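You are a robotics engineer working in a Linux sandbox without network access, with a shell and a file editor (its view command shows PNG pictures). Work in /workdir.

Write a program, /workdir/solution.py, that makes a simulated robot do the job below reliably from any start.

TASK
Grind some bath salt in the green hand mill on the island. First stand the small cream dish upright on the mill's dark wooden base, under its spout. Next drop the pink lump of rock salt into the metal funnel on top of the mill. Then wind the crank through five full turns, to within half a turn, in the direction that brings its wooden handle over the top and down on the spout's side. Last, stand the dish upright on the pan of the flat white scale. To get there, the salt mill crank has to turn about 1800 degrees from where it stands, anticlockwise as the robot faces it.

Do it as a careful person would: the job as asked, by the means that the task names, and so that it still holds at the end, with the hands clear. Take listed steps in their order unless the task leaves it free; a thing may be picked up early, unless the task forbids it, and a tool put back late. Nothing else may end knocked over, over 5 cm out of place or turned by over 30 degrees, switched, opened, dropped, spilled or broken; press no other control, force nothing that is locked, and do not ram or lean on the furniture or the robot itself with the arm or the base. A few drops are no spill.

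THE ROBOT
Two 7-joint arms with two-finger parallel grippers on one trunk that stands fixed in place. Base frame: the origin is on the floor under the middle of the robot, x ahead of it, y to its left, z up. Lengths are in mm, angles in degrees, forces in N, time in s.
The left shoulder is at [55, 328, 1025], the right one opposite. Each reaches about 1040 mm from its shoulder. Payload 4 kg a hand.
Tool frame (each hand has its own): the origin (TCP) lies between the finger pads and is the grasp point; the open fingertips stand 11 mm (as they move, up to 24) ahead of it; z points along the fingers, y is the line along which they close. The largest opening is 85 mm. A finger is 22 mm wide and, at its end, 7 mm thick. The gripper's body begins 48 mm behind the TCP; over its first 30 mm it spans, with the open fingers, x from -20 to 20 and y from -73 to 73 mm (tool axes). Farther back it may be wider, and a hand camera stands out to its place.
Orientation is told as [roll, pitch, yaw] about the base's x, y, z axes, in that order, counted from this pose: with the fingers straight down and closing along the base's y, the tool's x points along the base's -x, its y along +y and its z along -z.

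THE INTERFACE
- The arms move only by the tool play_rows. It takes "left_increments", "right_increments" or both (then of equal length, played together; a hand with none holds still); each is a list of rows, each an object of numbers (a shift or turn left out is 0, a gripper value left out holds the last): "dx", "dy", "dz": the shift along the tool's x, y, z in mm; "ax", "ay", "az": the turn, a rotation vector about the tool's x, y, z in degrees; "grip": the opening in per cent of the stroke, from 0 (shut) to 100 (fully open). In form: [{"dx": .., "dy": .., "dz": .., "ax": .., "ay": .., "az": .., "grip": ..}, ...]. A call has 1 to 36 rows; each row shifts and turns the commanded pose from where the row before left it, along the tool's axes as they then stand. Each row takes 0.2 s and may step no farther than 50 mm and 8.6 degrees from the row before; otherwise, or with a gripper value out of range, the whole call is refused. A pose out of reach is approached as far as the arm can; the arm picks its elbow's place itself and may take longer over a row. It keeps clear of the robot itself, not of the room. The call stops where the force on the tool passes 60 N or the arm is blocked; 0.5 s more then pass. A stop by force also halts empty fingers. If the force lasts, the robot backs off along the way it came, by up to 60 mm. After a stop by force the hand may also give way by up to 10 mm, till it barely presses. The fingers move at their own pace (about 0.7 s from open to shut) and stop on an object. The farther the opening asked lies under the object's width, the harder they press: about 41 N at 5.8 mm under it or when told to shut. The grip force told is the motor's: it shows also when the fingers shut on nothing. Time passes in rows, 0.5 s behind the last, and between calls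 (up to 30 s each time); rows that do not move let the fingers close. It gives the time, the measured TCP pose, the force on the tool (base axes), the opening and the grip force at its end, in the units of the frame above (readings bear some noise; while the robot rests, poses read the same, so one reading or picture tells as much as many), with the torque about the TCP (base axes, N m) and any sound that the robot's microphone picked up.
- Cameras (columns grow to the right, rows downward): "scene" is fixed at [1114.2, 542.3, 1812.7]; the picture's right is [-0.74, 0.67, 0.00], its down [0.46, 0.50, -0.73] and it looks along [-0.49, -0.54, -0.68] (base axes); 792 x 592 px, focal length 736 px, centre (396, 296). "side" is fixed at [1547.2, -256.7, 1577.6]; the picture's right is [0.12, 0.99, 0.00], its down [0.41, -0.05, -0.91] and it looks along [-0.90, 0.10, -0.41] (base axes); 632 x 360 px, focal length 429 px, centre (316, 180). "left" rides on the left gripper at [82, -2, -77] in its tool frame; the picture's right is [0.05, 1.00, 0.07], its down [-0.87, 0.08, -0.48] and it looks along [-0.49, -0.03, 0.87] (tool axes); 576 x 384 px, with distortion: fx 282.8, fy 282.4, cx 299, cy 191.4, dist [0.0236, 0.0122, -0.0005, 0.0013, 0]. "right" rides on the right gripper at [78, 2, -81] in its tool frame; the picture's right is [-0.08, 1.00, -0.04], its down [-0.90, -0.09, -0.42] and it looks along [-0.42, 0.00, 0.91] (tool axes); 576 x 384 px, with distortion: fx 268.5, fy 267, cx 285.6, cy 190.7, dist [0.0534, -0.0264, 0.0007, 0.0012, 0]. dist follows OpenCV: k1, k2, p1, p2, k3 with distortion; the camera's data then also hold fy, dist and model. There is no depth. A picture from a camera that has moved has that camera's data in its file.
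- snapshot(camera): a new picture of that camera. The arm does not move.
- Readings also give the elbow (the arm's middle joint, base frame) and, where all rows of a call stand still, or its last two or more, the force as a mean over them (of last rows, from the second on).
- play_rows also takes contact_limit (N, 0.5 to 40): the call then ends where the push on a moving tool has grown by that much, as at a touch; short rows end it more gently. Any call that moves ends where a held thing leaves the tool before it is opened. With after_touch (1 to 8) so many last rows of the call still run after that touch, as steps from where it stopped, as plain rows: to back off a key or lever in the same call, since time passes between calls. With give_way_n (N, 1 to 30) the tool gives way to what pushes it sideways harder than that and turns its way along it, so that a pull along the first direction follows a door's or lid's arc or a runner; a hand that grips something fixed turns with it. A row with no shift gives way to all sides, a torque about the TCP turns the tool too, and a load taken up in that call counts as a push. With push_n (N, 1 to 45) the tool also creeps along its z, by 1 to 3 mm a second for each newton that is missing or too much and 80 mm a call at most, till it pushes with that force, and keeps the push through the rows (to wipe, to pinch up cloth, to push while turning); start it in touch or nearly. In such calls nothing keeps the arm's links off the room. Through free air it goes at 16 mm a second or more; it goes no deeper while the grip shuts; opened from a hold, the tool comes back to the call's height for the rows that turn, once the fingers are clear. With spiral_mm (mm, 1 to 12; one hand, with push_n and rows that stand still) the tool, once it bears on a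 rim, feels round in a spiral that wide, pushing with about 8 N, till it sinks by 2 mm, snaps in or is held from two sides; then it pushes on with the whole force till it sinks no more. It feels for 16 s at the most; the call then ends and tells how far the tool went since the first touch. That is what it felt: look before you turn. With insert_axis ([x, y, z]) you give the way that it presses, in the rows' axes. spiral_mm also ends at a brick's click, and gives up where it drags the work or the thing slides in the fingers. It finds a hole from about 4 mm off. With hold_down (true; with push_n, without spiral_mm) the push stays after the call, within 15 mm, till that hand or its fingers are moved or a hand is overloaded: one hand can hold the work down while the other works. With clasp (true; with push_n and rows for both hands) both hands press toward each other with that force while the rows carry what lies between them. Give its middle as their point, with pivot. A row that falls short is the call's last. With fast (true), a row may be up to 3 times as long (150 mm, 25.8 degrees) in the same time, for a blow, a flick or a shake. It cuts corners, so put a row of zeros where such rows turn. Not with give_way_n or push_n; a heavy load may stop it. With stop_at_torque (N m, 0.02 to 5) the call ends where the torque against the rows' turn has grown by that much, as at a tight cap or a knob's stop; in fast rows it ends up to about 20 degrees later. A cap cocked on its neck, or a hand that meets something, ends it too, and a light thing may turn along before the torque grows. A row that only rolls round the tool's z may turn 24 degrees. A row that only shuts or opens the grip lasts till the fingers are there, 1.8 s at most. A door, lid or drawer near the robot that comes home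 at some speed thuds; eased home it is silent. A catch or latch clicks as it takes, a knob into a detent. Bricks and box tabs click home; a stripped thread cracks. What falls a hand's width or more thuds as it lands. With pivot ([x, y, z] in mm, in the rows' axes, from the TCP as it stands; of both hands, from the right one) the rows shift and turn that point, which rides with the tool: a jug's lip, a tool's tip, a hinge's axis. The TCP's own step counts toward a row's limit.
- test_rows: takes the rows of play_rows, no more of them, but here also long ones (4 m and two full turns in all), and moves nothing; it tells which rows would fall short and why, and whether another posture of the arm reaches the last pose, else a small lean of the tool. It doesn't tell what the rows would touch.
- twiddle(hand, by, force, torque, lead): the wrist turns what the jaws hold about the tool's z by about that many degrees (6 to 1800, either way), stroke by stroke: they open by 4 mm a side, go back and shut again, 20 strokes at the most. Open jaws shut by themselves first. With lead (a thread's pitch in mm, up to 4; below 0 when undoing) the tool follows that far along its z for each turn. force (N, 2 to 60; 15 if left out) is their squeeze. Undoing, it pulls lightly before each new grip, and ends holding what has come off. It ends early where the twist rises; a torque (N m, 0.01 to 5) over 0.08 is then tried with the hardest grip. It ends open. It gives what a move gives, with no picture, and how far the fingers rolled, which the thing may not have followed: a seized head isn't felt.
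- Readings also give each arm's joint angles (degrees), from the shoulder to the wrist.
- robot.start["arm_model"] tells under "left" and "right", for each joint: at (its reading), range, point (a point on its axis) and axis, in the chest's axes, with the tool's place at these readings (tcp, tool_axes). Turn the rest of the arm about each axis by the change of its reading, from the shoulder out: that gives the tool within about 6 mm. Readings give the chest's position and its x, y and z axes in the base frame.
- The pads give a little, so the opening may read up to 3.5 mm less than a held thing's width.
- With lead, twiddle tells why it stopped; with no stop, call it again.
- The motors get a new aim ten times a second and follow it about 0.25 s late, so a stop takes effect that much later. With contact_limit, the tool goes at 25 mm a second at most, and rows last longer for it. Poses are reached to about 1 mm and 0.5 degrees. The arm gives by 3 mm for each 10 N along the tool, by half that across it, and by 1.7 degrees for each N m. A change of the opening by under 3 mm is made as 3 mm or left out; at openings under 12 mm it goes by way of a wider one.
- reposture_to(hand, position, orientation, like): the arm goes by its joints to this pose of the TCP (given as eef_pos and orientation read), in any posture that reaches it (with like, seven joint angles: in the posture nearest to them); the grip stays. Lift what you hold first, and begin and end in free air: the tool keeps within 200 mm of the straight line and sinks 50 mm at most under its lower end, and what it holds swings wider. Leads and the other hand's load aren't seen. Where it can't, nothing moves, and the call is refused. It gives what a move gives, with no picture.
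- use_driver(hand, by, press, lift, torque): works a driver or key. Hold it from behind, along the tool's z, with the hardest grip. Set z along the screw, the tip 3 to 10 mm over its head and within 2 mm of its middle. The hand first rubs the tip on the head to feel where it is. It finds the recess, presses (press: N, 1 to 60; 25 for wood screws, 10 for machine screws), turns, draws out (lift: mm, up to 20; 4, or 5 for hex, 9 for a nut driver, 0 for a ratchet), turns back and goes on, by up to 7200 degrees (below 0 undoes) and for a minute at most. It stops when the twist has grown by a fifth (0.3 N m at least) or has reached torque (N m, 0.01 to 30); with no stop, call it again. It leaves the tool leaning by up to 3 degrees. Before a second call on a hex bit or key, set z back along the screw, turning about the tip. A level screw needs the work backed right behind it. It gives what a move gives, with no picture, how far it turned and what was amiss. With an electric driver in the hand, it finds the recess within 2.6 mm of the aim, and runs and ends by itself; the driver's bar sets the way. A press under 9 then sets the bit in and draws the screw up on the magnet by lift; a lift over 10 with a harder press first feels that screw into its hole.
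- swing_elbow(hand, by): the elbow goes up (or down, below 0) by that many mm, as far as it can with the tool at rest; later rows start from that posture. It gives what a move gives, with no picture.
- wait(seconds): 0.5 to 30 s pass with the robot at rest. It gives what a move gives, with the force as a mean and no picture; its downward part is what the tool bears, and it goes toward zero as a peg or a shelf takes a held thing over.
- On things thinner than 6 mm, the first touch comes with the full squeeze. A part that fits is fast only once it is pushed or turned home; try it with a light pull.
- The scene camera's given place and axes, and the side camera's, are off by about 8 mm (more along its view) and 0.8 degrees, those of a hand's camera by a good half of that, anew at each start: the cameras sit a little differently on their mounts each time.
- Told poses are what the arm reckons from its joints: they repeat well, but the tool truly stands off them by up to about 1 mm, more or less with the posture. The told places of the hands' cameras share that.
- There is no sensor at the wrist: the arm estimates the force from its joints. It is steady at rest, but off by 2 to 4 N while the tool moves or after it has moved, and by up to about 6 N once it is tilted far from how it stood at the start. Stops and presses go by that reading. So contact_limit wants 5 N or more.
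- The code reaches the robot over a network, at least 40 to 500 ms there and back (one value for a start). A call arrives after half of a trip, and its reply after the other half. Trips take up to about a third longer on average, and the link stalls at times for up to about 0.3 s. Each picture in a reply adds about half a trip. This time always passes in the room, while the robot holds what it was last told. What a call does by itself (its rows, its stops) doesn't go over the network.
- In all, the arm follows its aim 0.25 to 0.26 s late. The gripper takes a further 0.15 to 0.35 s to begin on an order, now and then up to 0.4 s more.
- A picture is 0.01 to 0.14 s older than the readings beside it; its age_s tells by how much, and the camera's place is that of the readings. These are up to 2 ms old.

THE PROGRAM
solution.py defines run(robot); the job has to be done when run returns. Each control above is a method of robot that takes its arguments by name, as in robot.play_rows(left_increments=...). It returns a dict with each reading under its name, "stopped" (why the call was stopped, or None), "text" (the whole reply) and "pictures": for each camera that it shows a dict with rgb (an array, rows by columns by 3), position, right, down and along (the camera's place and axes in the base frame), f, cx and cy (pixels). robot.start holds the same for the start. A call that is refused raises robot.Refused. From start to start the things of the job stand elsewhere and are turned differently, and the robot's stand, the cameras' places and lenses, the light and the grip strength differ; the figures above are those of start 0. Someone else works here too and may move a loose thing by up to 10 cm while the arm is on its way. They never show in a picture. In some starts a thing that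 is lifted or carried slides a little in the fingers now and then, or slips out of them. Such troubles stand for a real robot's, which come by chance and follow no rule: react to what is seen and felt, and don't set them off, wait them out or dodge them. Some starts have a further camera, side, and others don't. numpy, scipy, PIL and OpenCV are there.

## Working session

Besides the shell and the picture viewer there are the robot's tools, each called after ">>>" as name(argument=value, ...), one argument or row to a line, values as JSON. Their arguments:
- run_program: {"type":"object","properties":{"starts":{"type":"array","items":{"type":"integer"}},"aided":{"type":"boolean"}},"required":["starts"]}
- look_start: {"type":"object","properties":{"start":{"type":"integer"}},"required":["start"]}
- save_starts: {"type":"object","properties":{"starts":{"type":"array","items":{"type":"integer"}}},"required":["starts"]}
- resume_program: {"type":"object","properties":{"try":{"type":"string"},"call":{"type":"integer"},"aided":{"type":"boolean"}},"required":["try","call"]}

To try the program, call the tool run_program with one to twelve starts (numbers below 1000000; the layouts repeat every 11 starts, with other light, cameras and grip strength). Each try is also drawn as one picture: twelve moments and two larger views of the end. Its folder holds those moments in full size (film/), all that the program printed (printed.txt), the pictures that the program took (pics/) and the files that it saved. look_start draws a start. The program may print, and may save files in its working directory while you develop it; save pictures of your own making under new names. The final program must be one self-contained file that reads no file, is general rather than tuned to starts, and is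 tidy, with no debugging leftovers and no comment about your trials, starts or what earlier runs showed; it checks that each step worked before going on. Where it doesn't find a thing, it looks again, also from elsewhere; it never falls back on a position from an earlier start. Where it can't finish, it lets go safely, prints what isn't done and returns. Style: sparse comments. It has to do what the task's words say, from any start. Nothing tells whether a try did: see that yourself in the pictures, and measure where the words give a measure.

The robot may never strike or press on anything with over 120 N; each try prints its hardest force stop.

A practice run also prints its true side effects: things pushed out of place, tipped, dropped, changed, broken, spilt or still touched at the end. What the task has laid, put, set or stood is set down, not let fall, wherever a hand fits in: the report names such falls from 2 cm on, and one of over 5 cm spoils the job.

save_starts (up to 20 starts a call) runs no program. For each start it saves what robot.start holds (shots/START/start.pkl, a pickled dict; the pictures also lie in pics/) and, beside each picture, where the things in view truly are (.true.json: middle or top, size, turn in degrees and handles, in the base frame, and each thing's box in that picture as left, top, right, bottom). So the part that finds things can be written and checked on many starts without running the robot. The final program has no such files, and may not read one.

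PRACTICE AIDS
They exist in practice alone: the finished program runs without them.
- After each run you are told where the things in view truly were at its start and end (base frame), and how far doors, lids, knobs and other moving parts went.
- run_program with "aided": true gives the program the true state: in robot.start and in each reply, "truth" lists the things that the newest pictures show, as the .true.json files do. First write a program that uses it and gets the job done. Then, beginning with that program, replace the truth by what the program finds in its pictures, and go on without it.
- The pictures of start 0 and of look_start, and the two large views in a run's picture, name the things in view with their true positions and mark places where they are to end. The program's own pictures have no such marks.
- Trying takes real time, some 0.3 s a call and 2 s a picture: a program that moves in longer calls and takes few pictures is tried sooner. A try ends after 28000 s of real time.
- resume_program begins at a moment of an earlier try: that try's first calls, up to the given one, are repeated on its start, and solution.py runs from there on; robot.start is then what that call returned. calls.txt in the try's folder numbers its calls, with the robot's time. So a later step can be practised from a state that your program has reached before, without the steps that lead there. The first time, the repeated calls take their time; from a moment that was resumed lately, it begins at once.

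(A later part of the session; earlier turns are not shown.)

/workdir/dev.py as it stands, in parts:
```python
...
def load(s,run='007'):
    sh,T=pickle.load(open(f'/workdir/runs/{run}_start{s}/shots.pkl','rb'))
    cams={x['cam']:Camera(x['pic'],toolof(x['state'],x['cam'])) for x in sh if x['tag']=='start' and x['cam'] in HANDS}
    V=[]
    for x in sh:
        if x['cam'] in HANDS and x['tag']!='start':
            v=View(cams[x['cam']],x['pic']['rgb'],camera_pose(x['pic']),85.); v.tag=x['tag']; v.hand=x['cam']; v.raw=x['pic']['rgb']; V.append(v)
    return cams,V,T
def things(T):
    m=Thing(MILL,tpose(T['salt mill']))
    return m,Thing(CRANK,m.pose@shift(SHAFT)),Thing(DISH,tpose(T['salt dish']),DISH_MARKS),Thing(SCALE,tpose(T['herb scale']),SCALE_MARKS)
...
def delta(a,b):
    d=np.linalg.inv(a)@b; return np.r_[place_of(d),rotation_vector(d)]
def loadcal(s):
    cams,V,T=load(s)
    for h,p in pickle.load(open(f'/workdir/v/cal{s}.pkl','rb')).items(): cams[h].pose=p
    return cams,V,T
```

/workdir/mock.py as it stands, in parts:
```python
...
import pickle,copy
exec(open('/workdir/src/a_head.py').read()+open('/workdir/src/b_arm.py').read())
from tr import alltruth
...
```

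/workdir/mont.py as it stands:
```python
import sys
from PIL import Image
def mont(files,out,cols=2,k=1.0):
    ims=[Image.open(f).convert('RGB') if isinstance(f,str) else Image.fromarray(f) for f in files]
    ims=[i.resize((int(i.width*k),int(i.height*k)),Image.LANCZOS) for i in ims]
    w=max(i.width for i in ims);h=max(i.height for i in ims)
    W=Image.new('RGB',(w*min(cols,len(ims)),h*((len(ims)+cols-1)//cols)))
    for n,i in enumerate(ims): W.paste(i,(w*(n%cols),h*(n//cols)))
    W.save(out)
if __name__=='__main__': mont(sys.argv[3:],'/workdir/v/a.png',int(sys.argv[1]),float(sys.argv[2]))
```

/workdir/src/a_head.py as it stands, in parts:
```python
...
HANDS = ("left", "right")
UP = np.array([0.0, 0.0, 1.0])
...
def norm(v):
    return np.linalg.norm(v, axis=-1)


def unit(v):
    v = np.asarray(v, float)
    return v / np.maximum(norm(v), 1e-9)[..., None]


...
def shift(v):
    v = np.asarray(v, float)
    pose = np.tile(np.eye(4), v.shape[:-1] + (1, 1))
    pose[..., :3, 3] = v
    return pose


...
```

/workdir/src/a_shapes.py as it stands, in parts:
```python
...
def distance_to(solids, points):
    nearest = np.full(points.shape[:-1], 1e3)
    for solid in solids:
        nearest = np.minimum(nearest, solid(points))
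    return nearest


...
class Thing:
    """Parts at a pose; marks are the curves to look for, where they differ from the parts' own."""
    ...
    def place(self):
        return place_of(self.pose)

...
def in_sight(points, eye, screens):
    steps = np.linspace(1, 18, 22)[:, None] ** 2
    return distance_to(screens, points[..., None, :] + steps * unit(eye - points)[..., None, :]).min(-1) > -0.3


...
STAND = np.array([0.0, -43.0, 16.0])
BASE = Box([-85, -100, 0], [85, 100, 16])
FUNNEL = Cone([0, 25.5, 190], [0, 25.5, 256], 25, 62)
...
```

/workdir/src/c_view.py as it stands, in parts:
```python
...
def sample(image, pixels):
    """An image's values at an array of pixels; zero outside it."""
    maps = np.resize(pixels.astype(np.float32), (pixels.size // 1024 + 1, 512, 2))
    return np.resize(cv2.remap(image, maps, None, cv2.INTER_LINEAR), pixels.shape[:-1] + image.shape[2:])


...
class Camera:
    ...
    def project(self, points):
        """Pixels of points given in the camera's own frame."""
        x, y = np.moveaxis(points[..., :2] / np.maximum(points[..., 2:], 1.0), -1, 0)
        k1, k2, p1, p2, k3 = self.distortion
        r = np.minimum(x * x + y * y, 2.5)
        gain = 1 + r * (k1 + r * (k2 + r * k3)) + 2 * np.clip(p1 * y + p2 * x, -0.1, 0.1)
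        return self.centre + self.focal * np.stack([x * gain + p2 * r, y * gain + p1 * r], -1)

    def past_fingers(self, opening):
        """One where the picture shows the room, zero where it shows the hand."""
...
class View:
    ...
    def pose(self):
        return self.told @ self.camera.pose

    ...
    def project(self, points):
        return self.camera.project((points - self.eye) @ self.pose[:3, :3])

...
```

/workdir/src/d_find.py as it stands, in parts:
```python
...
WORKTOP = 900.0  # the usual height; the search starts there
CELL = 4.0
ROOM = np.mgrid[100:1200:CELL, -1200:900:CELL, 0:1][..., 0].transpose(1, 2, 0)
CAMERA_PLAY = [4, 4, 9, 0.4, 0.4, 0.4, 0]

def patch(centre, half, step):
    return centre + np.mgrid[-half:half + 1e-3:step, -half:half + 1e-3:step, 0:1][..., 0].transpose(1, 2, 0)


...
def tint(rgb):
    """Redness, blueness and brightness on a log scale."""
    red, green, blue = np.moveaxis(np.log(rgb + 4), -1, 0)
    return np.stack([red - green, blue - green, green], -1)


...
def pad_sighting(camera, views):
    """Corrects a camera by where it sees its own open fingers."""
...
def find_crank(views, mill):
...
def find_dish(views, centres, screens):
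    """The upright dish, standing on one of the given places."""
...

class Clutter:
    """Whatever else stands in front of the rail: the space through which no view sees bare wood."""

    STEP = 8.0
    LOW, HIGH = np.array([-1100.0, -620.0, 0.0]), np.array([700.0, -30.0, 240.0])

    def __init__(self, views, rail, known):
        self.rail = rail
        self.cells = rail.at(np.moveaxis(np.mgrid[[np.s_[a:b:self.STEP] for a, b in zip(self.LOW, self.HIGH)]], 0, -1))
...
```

View /workdir/v/a.png

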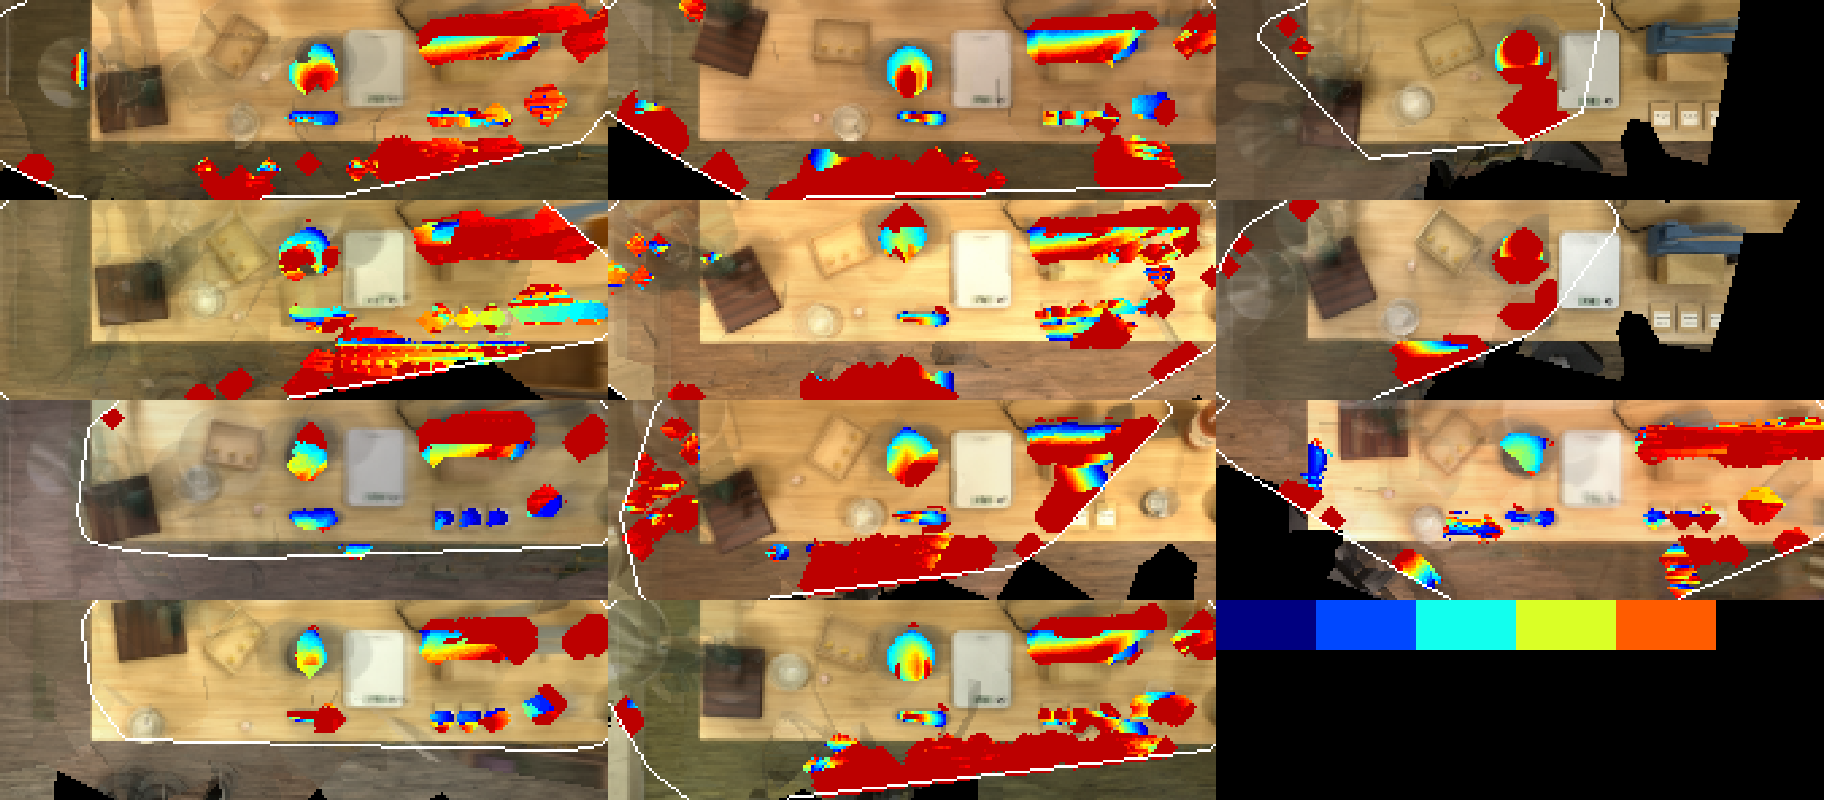

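```bash
cd /workdir; python3 - <<'E'
s=open('src/d_find.py').read()
s=s[:s.index('class Clutter')]
s+='''def find_worktop(views, rail, mill):
    """The part of the island's top in front of the rail, from its end by the mill to just past the scale."""
    near, far = rail.local(mill.place), np.array([SCALE[0].ends[1, 0] + 40, RAIL[0].ends[0, 1], 0])
    corner = np.array([0.0, 0.0, -60.0])
    for axis, low, high in ((0, (near[0] - 350, -380), (near[0] + 20, -50)), (1, (near[0], -650), (0, -340))):
        cells, steps = lattice((*low, 0), (*high, 1), 4)[:, :, 0], 0
        for view in views:
            (outer, a), (inner, b) = (view.colours(rail.at(cells + k * np.eye(3)[axis])) for k in (-8, 8))
            clear = a & b & in_sight(rail.at(cells), view.eye, [mill])
            steps += np.sum(clear * np.clip(np.log((inner[..., 0] + 20) / (outer[..., 0] + 20)), -1, 1), 1 - axis)
        corner[axis] = low[axis] + 4 * ndimage.gaussian_filter1d(steps, 1.5).argmax()
    return Thing([Box(corner, far)], rail.pose)


class Clutter:
    """Whatever else stands on the worktop: the space through which no view sees bare wood."""

    STEP = 6.0

    def __init__(self, views, worktop, known):
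        self.worktop = worktop
        self.low, self.high = worktop.parts[0].ends * [1, 1, 0] + [[-42, -42, 0], [42, 42, 180]]
        cells = worktop.at(lattice(self.low, self.high, self.STEP))
        unknown = (distance_to(known, cells[:, :, :8]).min(-1) > 12) & (worktop(cells[:, :, 0] - 30 * UP) < -15)
        free = np.zeros(cells.shape[:-1], bool)
        for view in views:
            colours, shown = view.colours(cells[unknown, 0])
            if shown.sum() > 400:
                red, blue, bright = np.moveaxis(tint(view.rgb) - np.median(tint(colours[shown]), 0), -1, 0)
                wood = (red - blue > -0.25) & (bright > -0.7) | (view.rgb.min(-1) > 225)
                free |= sample(wood * view.open, view.project(cells)) > 0.9
        feet = ndimage.binary_opening(~free[..., 3] & unknown, iterations=2)
        tops = 5 + ndimage.maximum_filter(ndimage.distance_transform_edt(feet), 25)
        beside = ndimage.binary_dilation(feet, iterations=5) & unknown
        self.filled = ~free & (np.arange(cells.shape[2]) <= np.where(beside, np.minimum(tops, 14), -1)[..., None])
        self.filled[0, -1, 0] = True
        self.distance = self.STEP * (ndimage.distance_transform_edt(~self.filled) - 1)

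    def __call__(self, points):
        local = self.worktop.local(points)
        index = np.moveaxis((local - self.low) / self.STEP, -1, 0)
        beyond = norm(local - np.clip(local, self.low, self.high))
        return ndimage.map_coordinates(self.distance, index, order=1, mode="nearest") + beyond


'''
s=s.replace('''CELL = 4.0
ROOM = np.mgrid[100:1200:CELL, -1200:900:CELL, 0:1][..., 0].transpose(1, 2, 0)
''','''ROOM = lattice((100, -1200, 0), (1200, 900, 1), 4)[:, :, 0]
''')
s=s.replace('''np.mgrid[-half:half + 1e-3:step, -half:half + 1e-3:step, 0:1][..., 0].transpose(1, 2, 0)''','''lattice((-half, -half, 0), (half + 0.1, half + 0.1, 0.1), step)[:, :, 0]''')
open('src/d_find.py','w').write(s)
s=open('src/a_head.py').read()
s=s.rstrip()+'''


def lattice(low, high, step):
    return np.stack(np.meshgrid(*(np.arange(a, b, step, float) for a, b in zip(low, high)), indexing="ij"), -1)


'''
open('src/a_head.py','w').write(s)
E
cat > t8.py <<'E'
from dev import *
ims=[]
for s in range(22,33):
    cams,V,T=loadcal(s); m,c,d,sc=things(T); r=Thing(RAIL,sc.pose@shift([0,240,0])); l=Thing(LUMP,shift(T['rock salt lump']['centre']))
    t=time.time(); W=find_worktop([v for v in V if v.tag in('survey','mill')],r,m); C=Clutter(V,W,[m,sc,d,l]); print(round(time.time()-t,1),W.parts[0].ends[0,:2],end=' ')
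    H=(C.filled*np.arange(1,C.filled.shape[2]+1)).max(-1)*6
    cells=W.at(lattice(C.low,C.high,6))
    cs=[v.colours(cells[:,:,0]) for v in V]; im=(sum(a*b[...,None] for a,b in cs)/np.maximum(sum(b for a,b in cs),1)[...,None]).astype(np.uint8)
    col=cv2.applyColorMap((2*H).astype(np.uint8),cv2.COLORMAP_JET)[...,::-1]
    im=np.where(H[...,None]>0,col,im); im[np.abs(W(cells[:,:,0]-30*UP))<3]=255
    im[np.abs(norm((cells[:,:,0]-T['granite mortar']['centre'])[...,:2])-72)<3]=(255,0,255)
    ims.append(cv2.resize(np.ascontiguousarray(im.transpose(1,0,2)[::-1]),None,fx=2.5,fy=2.5,interpolation=0))
mont(ims,'v/a.png',4)
E
python3 t8.py
```

```text
1.1 [-838.2 -450. ] 0.9 [-834.8 -446. ] 1.0 [-833.6 -454. ] 1.0 [-838.9 -450. ] 0.9 [-832.3 -450. ] 0.9 [-837.2 -446. ] 0.9 [-836.2 -450. ] 0.8 [-837.5 -450. ] 0.8 [-836.5 -450. ] 0.8 [-837.2 -446. ] 0.8 [-835. -446.] 
```

View /workdir/v/a.png

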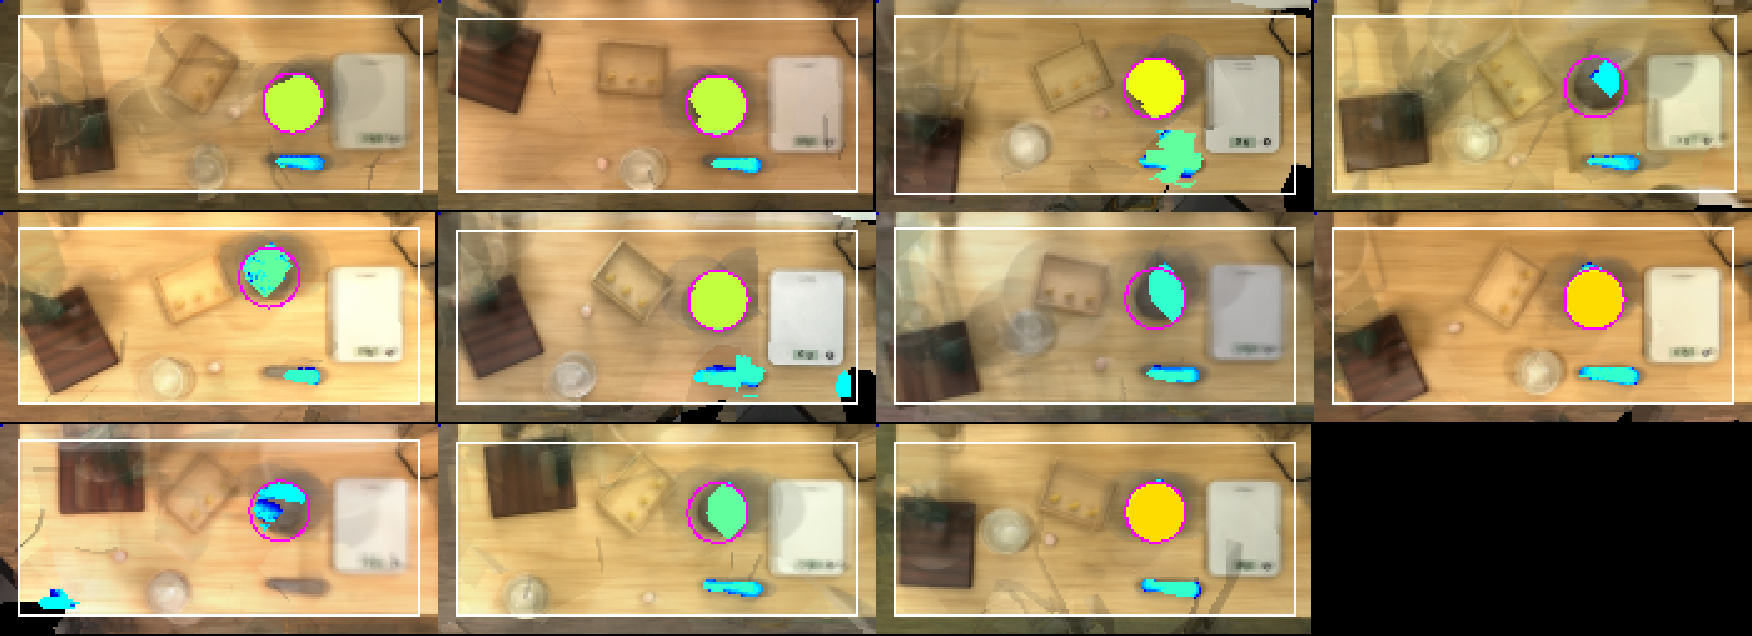

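```bash
cd /workdir; python3 - <<'E'
s=open('src/d_find.py').read()
s=s[:s.index('class Clutter')]
s+='''class Clutter:
    """Whatever else stands on the worktop, taken to be the taller the wider it is."""

    STEP = 5.0

    def __init__(self, views, worktop, known):
        self.worktop = worktop
        self.low, self.high = worktop.parts[0].ends * [1, 1, 0] + [[-50, -50, 0], [50, 50, 180]]
        self.ground = worktop.at(lattice(self.low, self.high, self.STEP)[:, :, 0])
        cells = self.ground + 18 * UP
        unknown = (distance_to(known, cells) > 18) & (worktop(self.ground - 30 * UP) < -15)
        other, edgy, total = np.full((3, *unknown.shape), 1e-6) * [[[0]], [[1]], [[1]]]
        for view in views:
            colours, shown = view.colours(cells)
            shown[shown] = in_sight(cells[shown] + 3 * UP, view.eye, known)
            if (shown & unknown).sum() > 500:
                red, blue, bright = np.moveaxis(tint(colours) - np.median(tint(colours[shown & unknown]), 0), -1, 0)
                weight = shown * unit(view.eye - cells)[..., 2] ** 6
                other += weight * ((red - blue < -0.17) & (bright < 0) | (bright < -0.8))
                edgy += weight * norm(sample(view.grain, view.project(cells)))
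                total += weight
        feet = ndimage.binary_opening(ndimage.binary_fill_holes(unknown & (other > 0.4 * total)), iterations=2)
        tops = 5 + ndimage.maximum_filter(ndimage.distance_transform_edt(feet), 37)
        labels, count = ndimage.label(feet)
        tops = np.append(-1, 5 + np.array(ndimage.maximum(ndimage.distance_transform_edt(feet), labels, range(1, count + 1))))
        self.tops = np.maximum(np.minimum(tops, 16)[labels], np.where(unknown & (edgy > 0.2 * total), 3, -1))
        filled = np.arange(self.high[2] / self.STEP) <= self.tops[..., None]
        self.distance = self.STEP * (ndimage.distance_transform_edt(~filled) - 1)

    def __call__(self, points):
        local = self.worktop.local(points)
        index = np.moveaxis((local - self.low) / self.STEP, -1, 0)
        beyond = norm(local - np.clip(local, self.low, self.high))
        return ndimage.map_coordinates(self.distance, index, order=1, mode="nearest") + beyond


'''
open('src/d_find.py','w').write(s)
E
cat > t8.py <<'E'
from dev import *
ims=[]
for s in range(22,33):
    cams,V,T=loadcal(s); m,c,d,sc=things(T); r=Thing(RAIL,sc.pose@shift([0,240,0])); l=Thing(LUMP,shift(T['rock salt lump']['centre']))
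    t=time.time(); W=find_worktop([v for v in V if v.tag in('survey','mill')],r,m); C=Clutter(V,W,[m,c,sc,d,l]); print(round(time.time()-t,1),end=' ')
    H=(C.tops+1)*5
    cs=[v.colours(C.ground) for v in V]; im=(sum(a*b[...,None] for a,b in cs)/np.maximum(sum(b for a,b in cs),1)[...,None]).astype(np.uint8)
    col=cv2.applyColorMap((2*H).astype(np.uint8),cv2.COLORMAP_JET)[...,::-1]
    im=np.where(H[...,None]>0,col,im); im[np.abs(W(C.ground-30*UP))<3]=255
    im[np.abs(norm((C.ground-T['granite mortar']['centre'])[...,:2])-72)<3]=(255,0,255)
    ims.append(cv2.resize(np.ascontiguousarray(im.transpose(1,0,2)[::-1]),None,fx=2,fy=2,interpolation=0))
mont(ims,'v/a.png',4)
E
python3 t8.py
```

```text
2.0 1.5 1.4 1.4 1.5 1.3 1.8 1.4 1.5 1.5 1.6 
```

View /workdir/v/a.png

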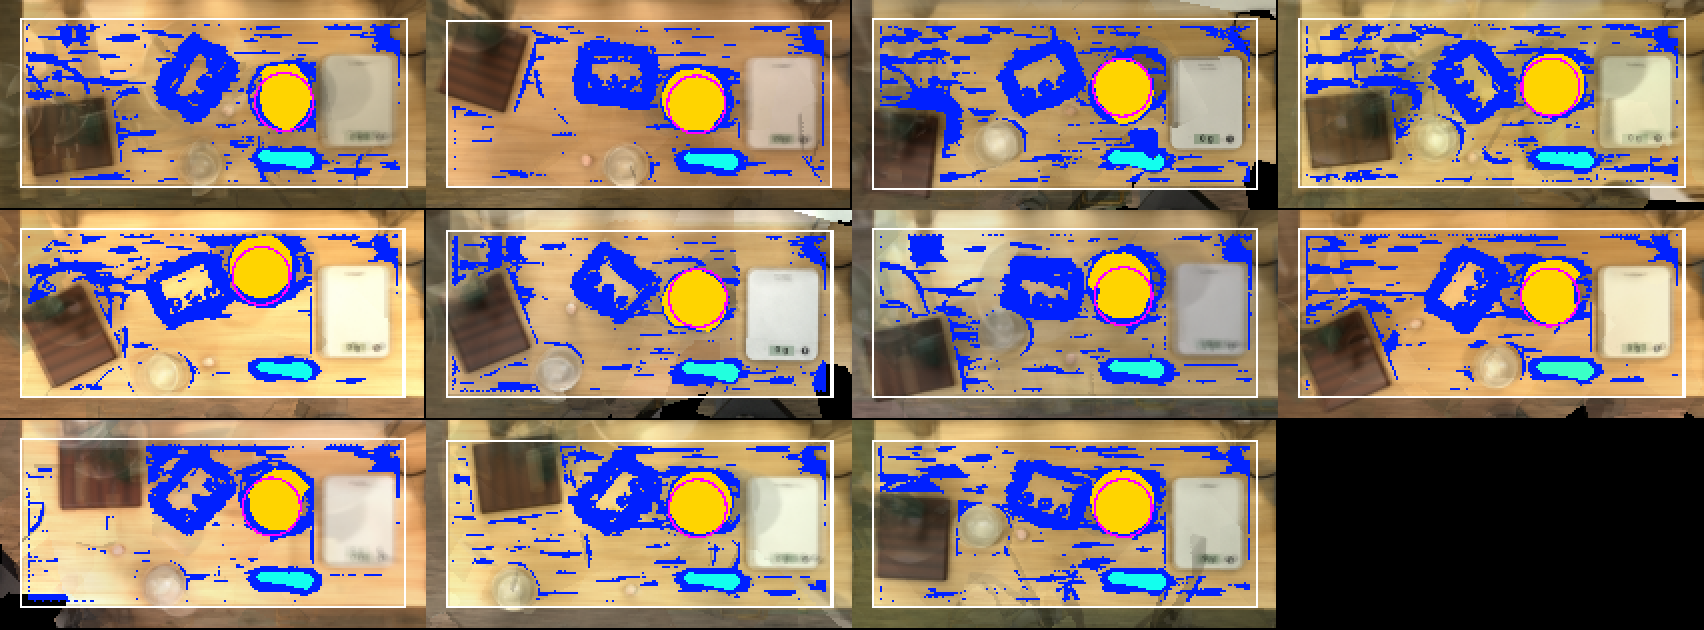

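```bash
cd /workdir; python3 - <<'E'
s=open('src/d_find.py').read()
i=s.index('        feet = ndimage.binary_opening'); j=s.index('        filled = ')
s=s[:i]+'''        self.tops = np.where(total < 0.01, 3 * unknown - 1, -1)
        for piece in pieces(unknown & (edgy > 0.38 * total), 80):
            self.tops[piece] = 3
        for piece in pieces(ndimage.binary_opening(unknown & (other > 0.4 * total), iterations=2), 30):
            self.tops[piece] = min(5 + ndimage.distance_transform_edt(piece).max(), 15)
'''+s[j:]
s=s.replace('''class Clutter''','''def pieces(mask, least):
    labels = ndimage.label(ndimage.binary_fill_holes(mask), np.ones((3, 3)))[0]
    return [labels == label for label, area in enumerate(np.bincount(labels.ravel())) if label and area >= least]


class Clutter''')
open('src/d_find.py','w').write(s)
E
python3 t8.py
```

```text
2.1 1.6 1.4 1.6 1.5 1.4 1.9 1.6 1.6 1.6 1.6 
```

View /workdir/v/a.png

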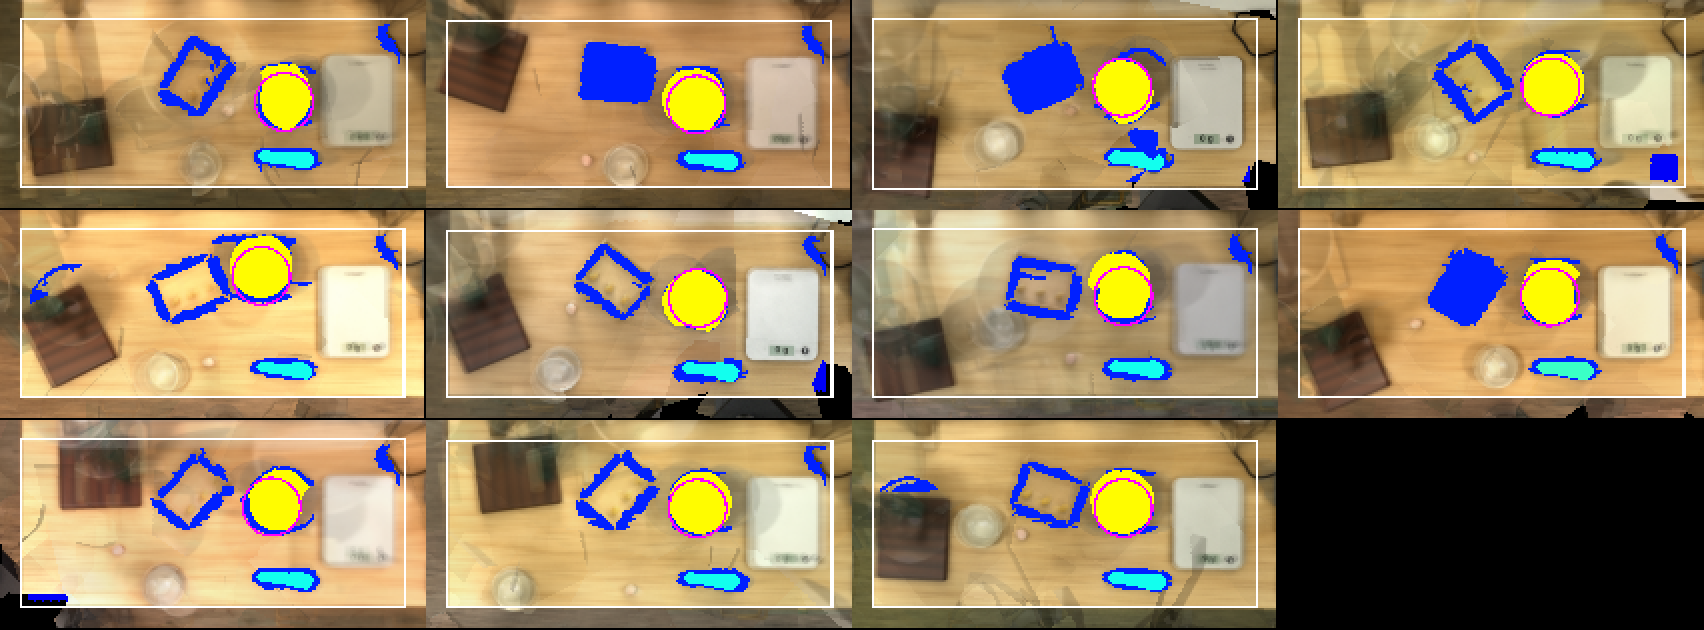

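```bash
cd /workdir; cat > t9.py <<'E'
from dev import *
rng=np.random.default_rng(1)
for w,sz in ((1,1.),(3,1.),(3,.3)):
  E=[]
  for s in range(22,33):
    cams,V,T=load(s); m0,c0,d0,s0=things(T); m,c,d,sc=things(T); S=[v for v in V if v.tag in('survey','mill','scale')]
    m.pose=m.pose@shift(rng.normal(0,3,3)); sc.pose=sc.pose@shift(rng.normal(0,3,3))
    P=[pad_sighting(cams[h],[v for v in S if v.hand==h and v.tag=='survey']) for h in HANDS]
    for v in V: v.open=v.camera.past_fingers(85)
    for k in range(2): fit(P*w+[(v,x) for v in S for x in (m,sc)],{**{cams[h]:[3,3,3,.4,.4,.4,0] for h in HANDS},m:[5,5,5,0,0,2,sz],sc:[5,5,5,0,0,2,sz]},screens=[m],reaches=(6,4,3,2,1.5)[2*k:])
    c=find_crank([v for v in V if v.tag=='mill'],m)
    d=find_dish([v for v in V if v.tag=='dish'],patch([*d0.place[:2],m.place[2]],60,3),[m])
    E.append(np.r_[delta(m0.pose,m.pose)[[0,1,2,5]],100*(m.size-1),delta(s0.pose,sc.pose)[[0,1,2]],delta(c0.pose,c.pose)[:4],(d.place-d0.place)[:2],100*(d.size-1)])
  print(w,sz); print(np.mean(E,0)); print(np.std(E,0)); print(np.abs(E).max(0))
E
python3 t9.py
```

```text
1 1.0
[ 1.2 -0.3  1.7 -0.2 -0.7 -0.2 -1.3  0.5  1.3 -0.6  0.6 -0.6 -0.6 -0.1 -0.3]
[1.  0.9 1.2 0.3 0.3 1.  0.8 1.4 1.  0.9 0.9 0.5 0.7 0.6 0.5]
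[2.6 1.8 3.5 0.5 1.3 1.9 2.4 2.4 2.8 2.1 1.7 1.7 1.6 1.2 0.9]
3 1.0
[ 1.2 -0.3  1.7 -0.2 -0.7 -0.2 -1.4  0.5  1.3 -0.6  0.6 -0.6 -0.6 -0.1 -0.3]
[0.9 0.9 1.3 0.3 0.3 1.  0.8 1.4 1.  1.  1.  0.5 0.7 0.6 0.5]
[2.5 1.8 3.4 0.5 1.3 1.9 2.5 2.6 2.8 2.1 1.7 1.8 1.7 1.3 0.9]
3 0.3
[ 1.  -0.1  1.3 -0.2 -0.6 -0.1 -1.3  0.7  1.1 -0.3  0.4 -0.5 -0.5 -0.2 -0.2]
[0.8 0.9 1.1 0.3 0.2 0.9 0.8 1.  0.8 1.  0.9 0.5 0.7 0.5 0.5]
[2.1 1.6 2.9 0.5 1.  1.7 2.4 2.  2.4 1.9 1.8 1.5 1.6 1.3 0.9]
```

```bash
cd /workdir; export OMP_NUM_THREADS=1 OPENBLAS_NUM_THREADS=1; sed -i 's/for w,sz in .*/for w,sz in ((1,1.),):/' t9.py; sed -i 's/BASE = Box(\[-85, -100, 0\], \[85, 100, 16\])/BASE = Box([-84, -99, 0], [84, 99, 15.5])/' src/a_shapes.py; python3 t9.py
```

```text
1 1.0
[ 1.3 -0.5  0.8 -0.2 -0.2 -0.2 -1.4  0.5  1.4 -0.6  0.5 -0.5 -0.5 -0.1 -0. ]
[1.  0.9 1.2 0.3 0.3 1.  0.7 1.2 1.  0.9 0.9 0.5 0.6 0.5 0.5]
[2.7 1.8 2.4 0.5 0.6 1.8 2.3 2.7 2.7 2.  1.5 1.6 1.5 1.2 0.8]
```

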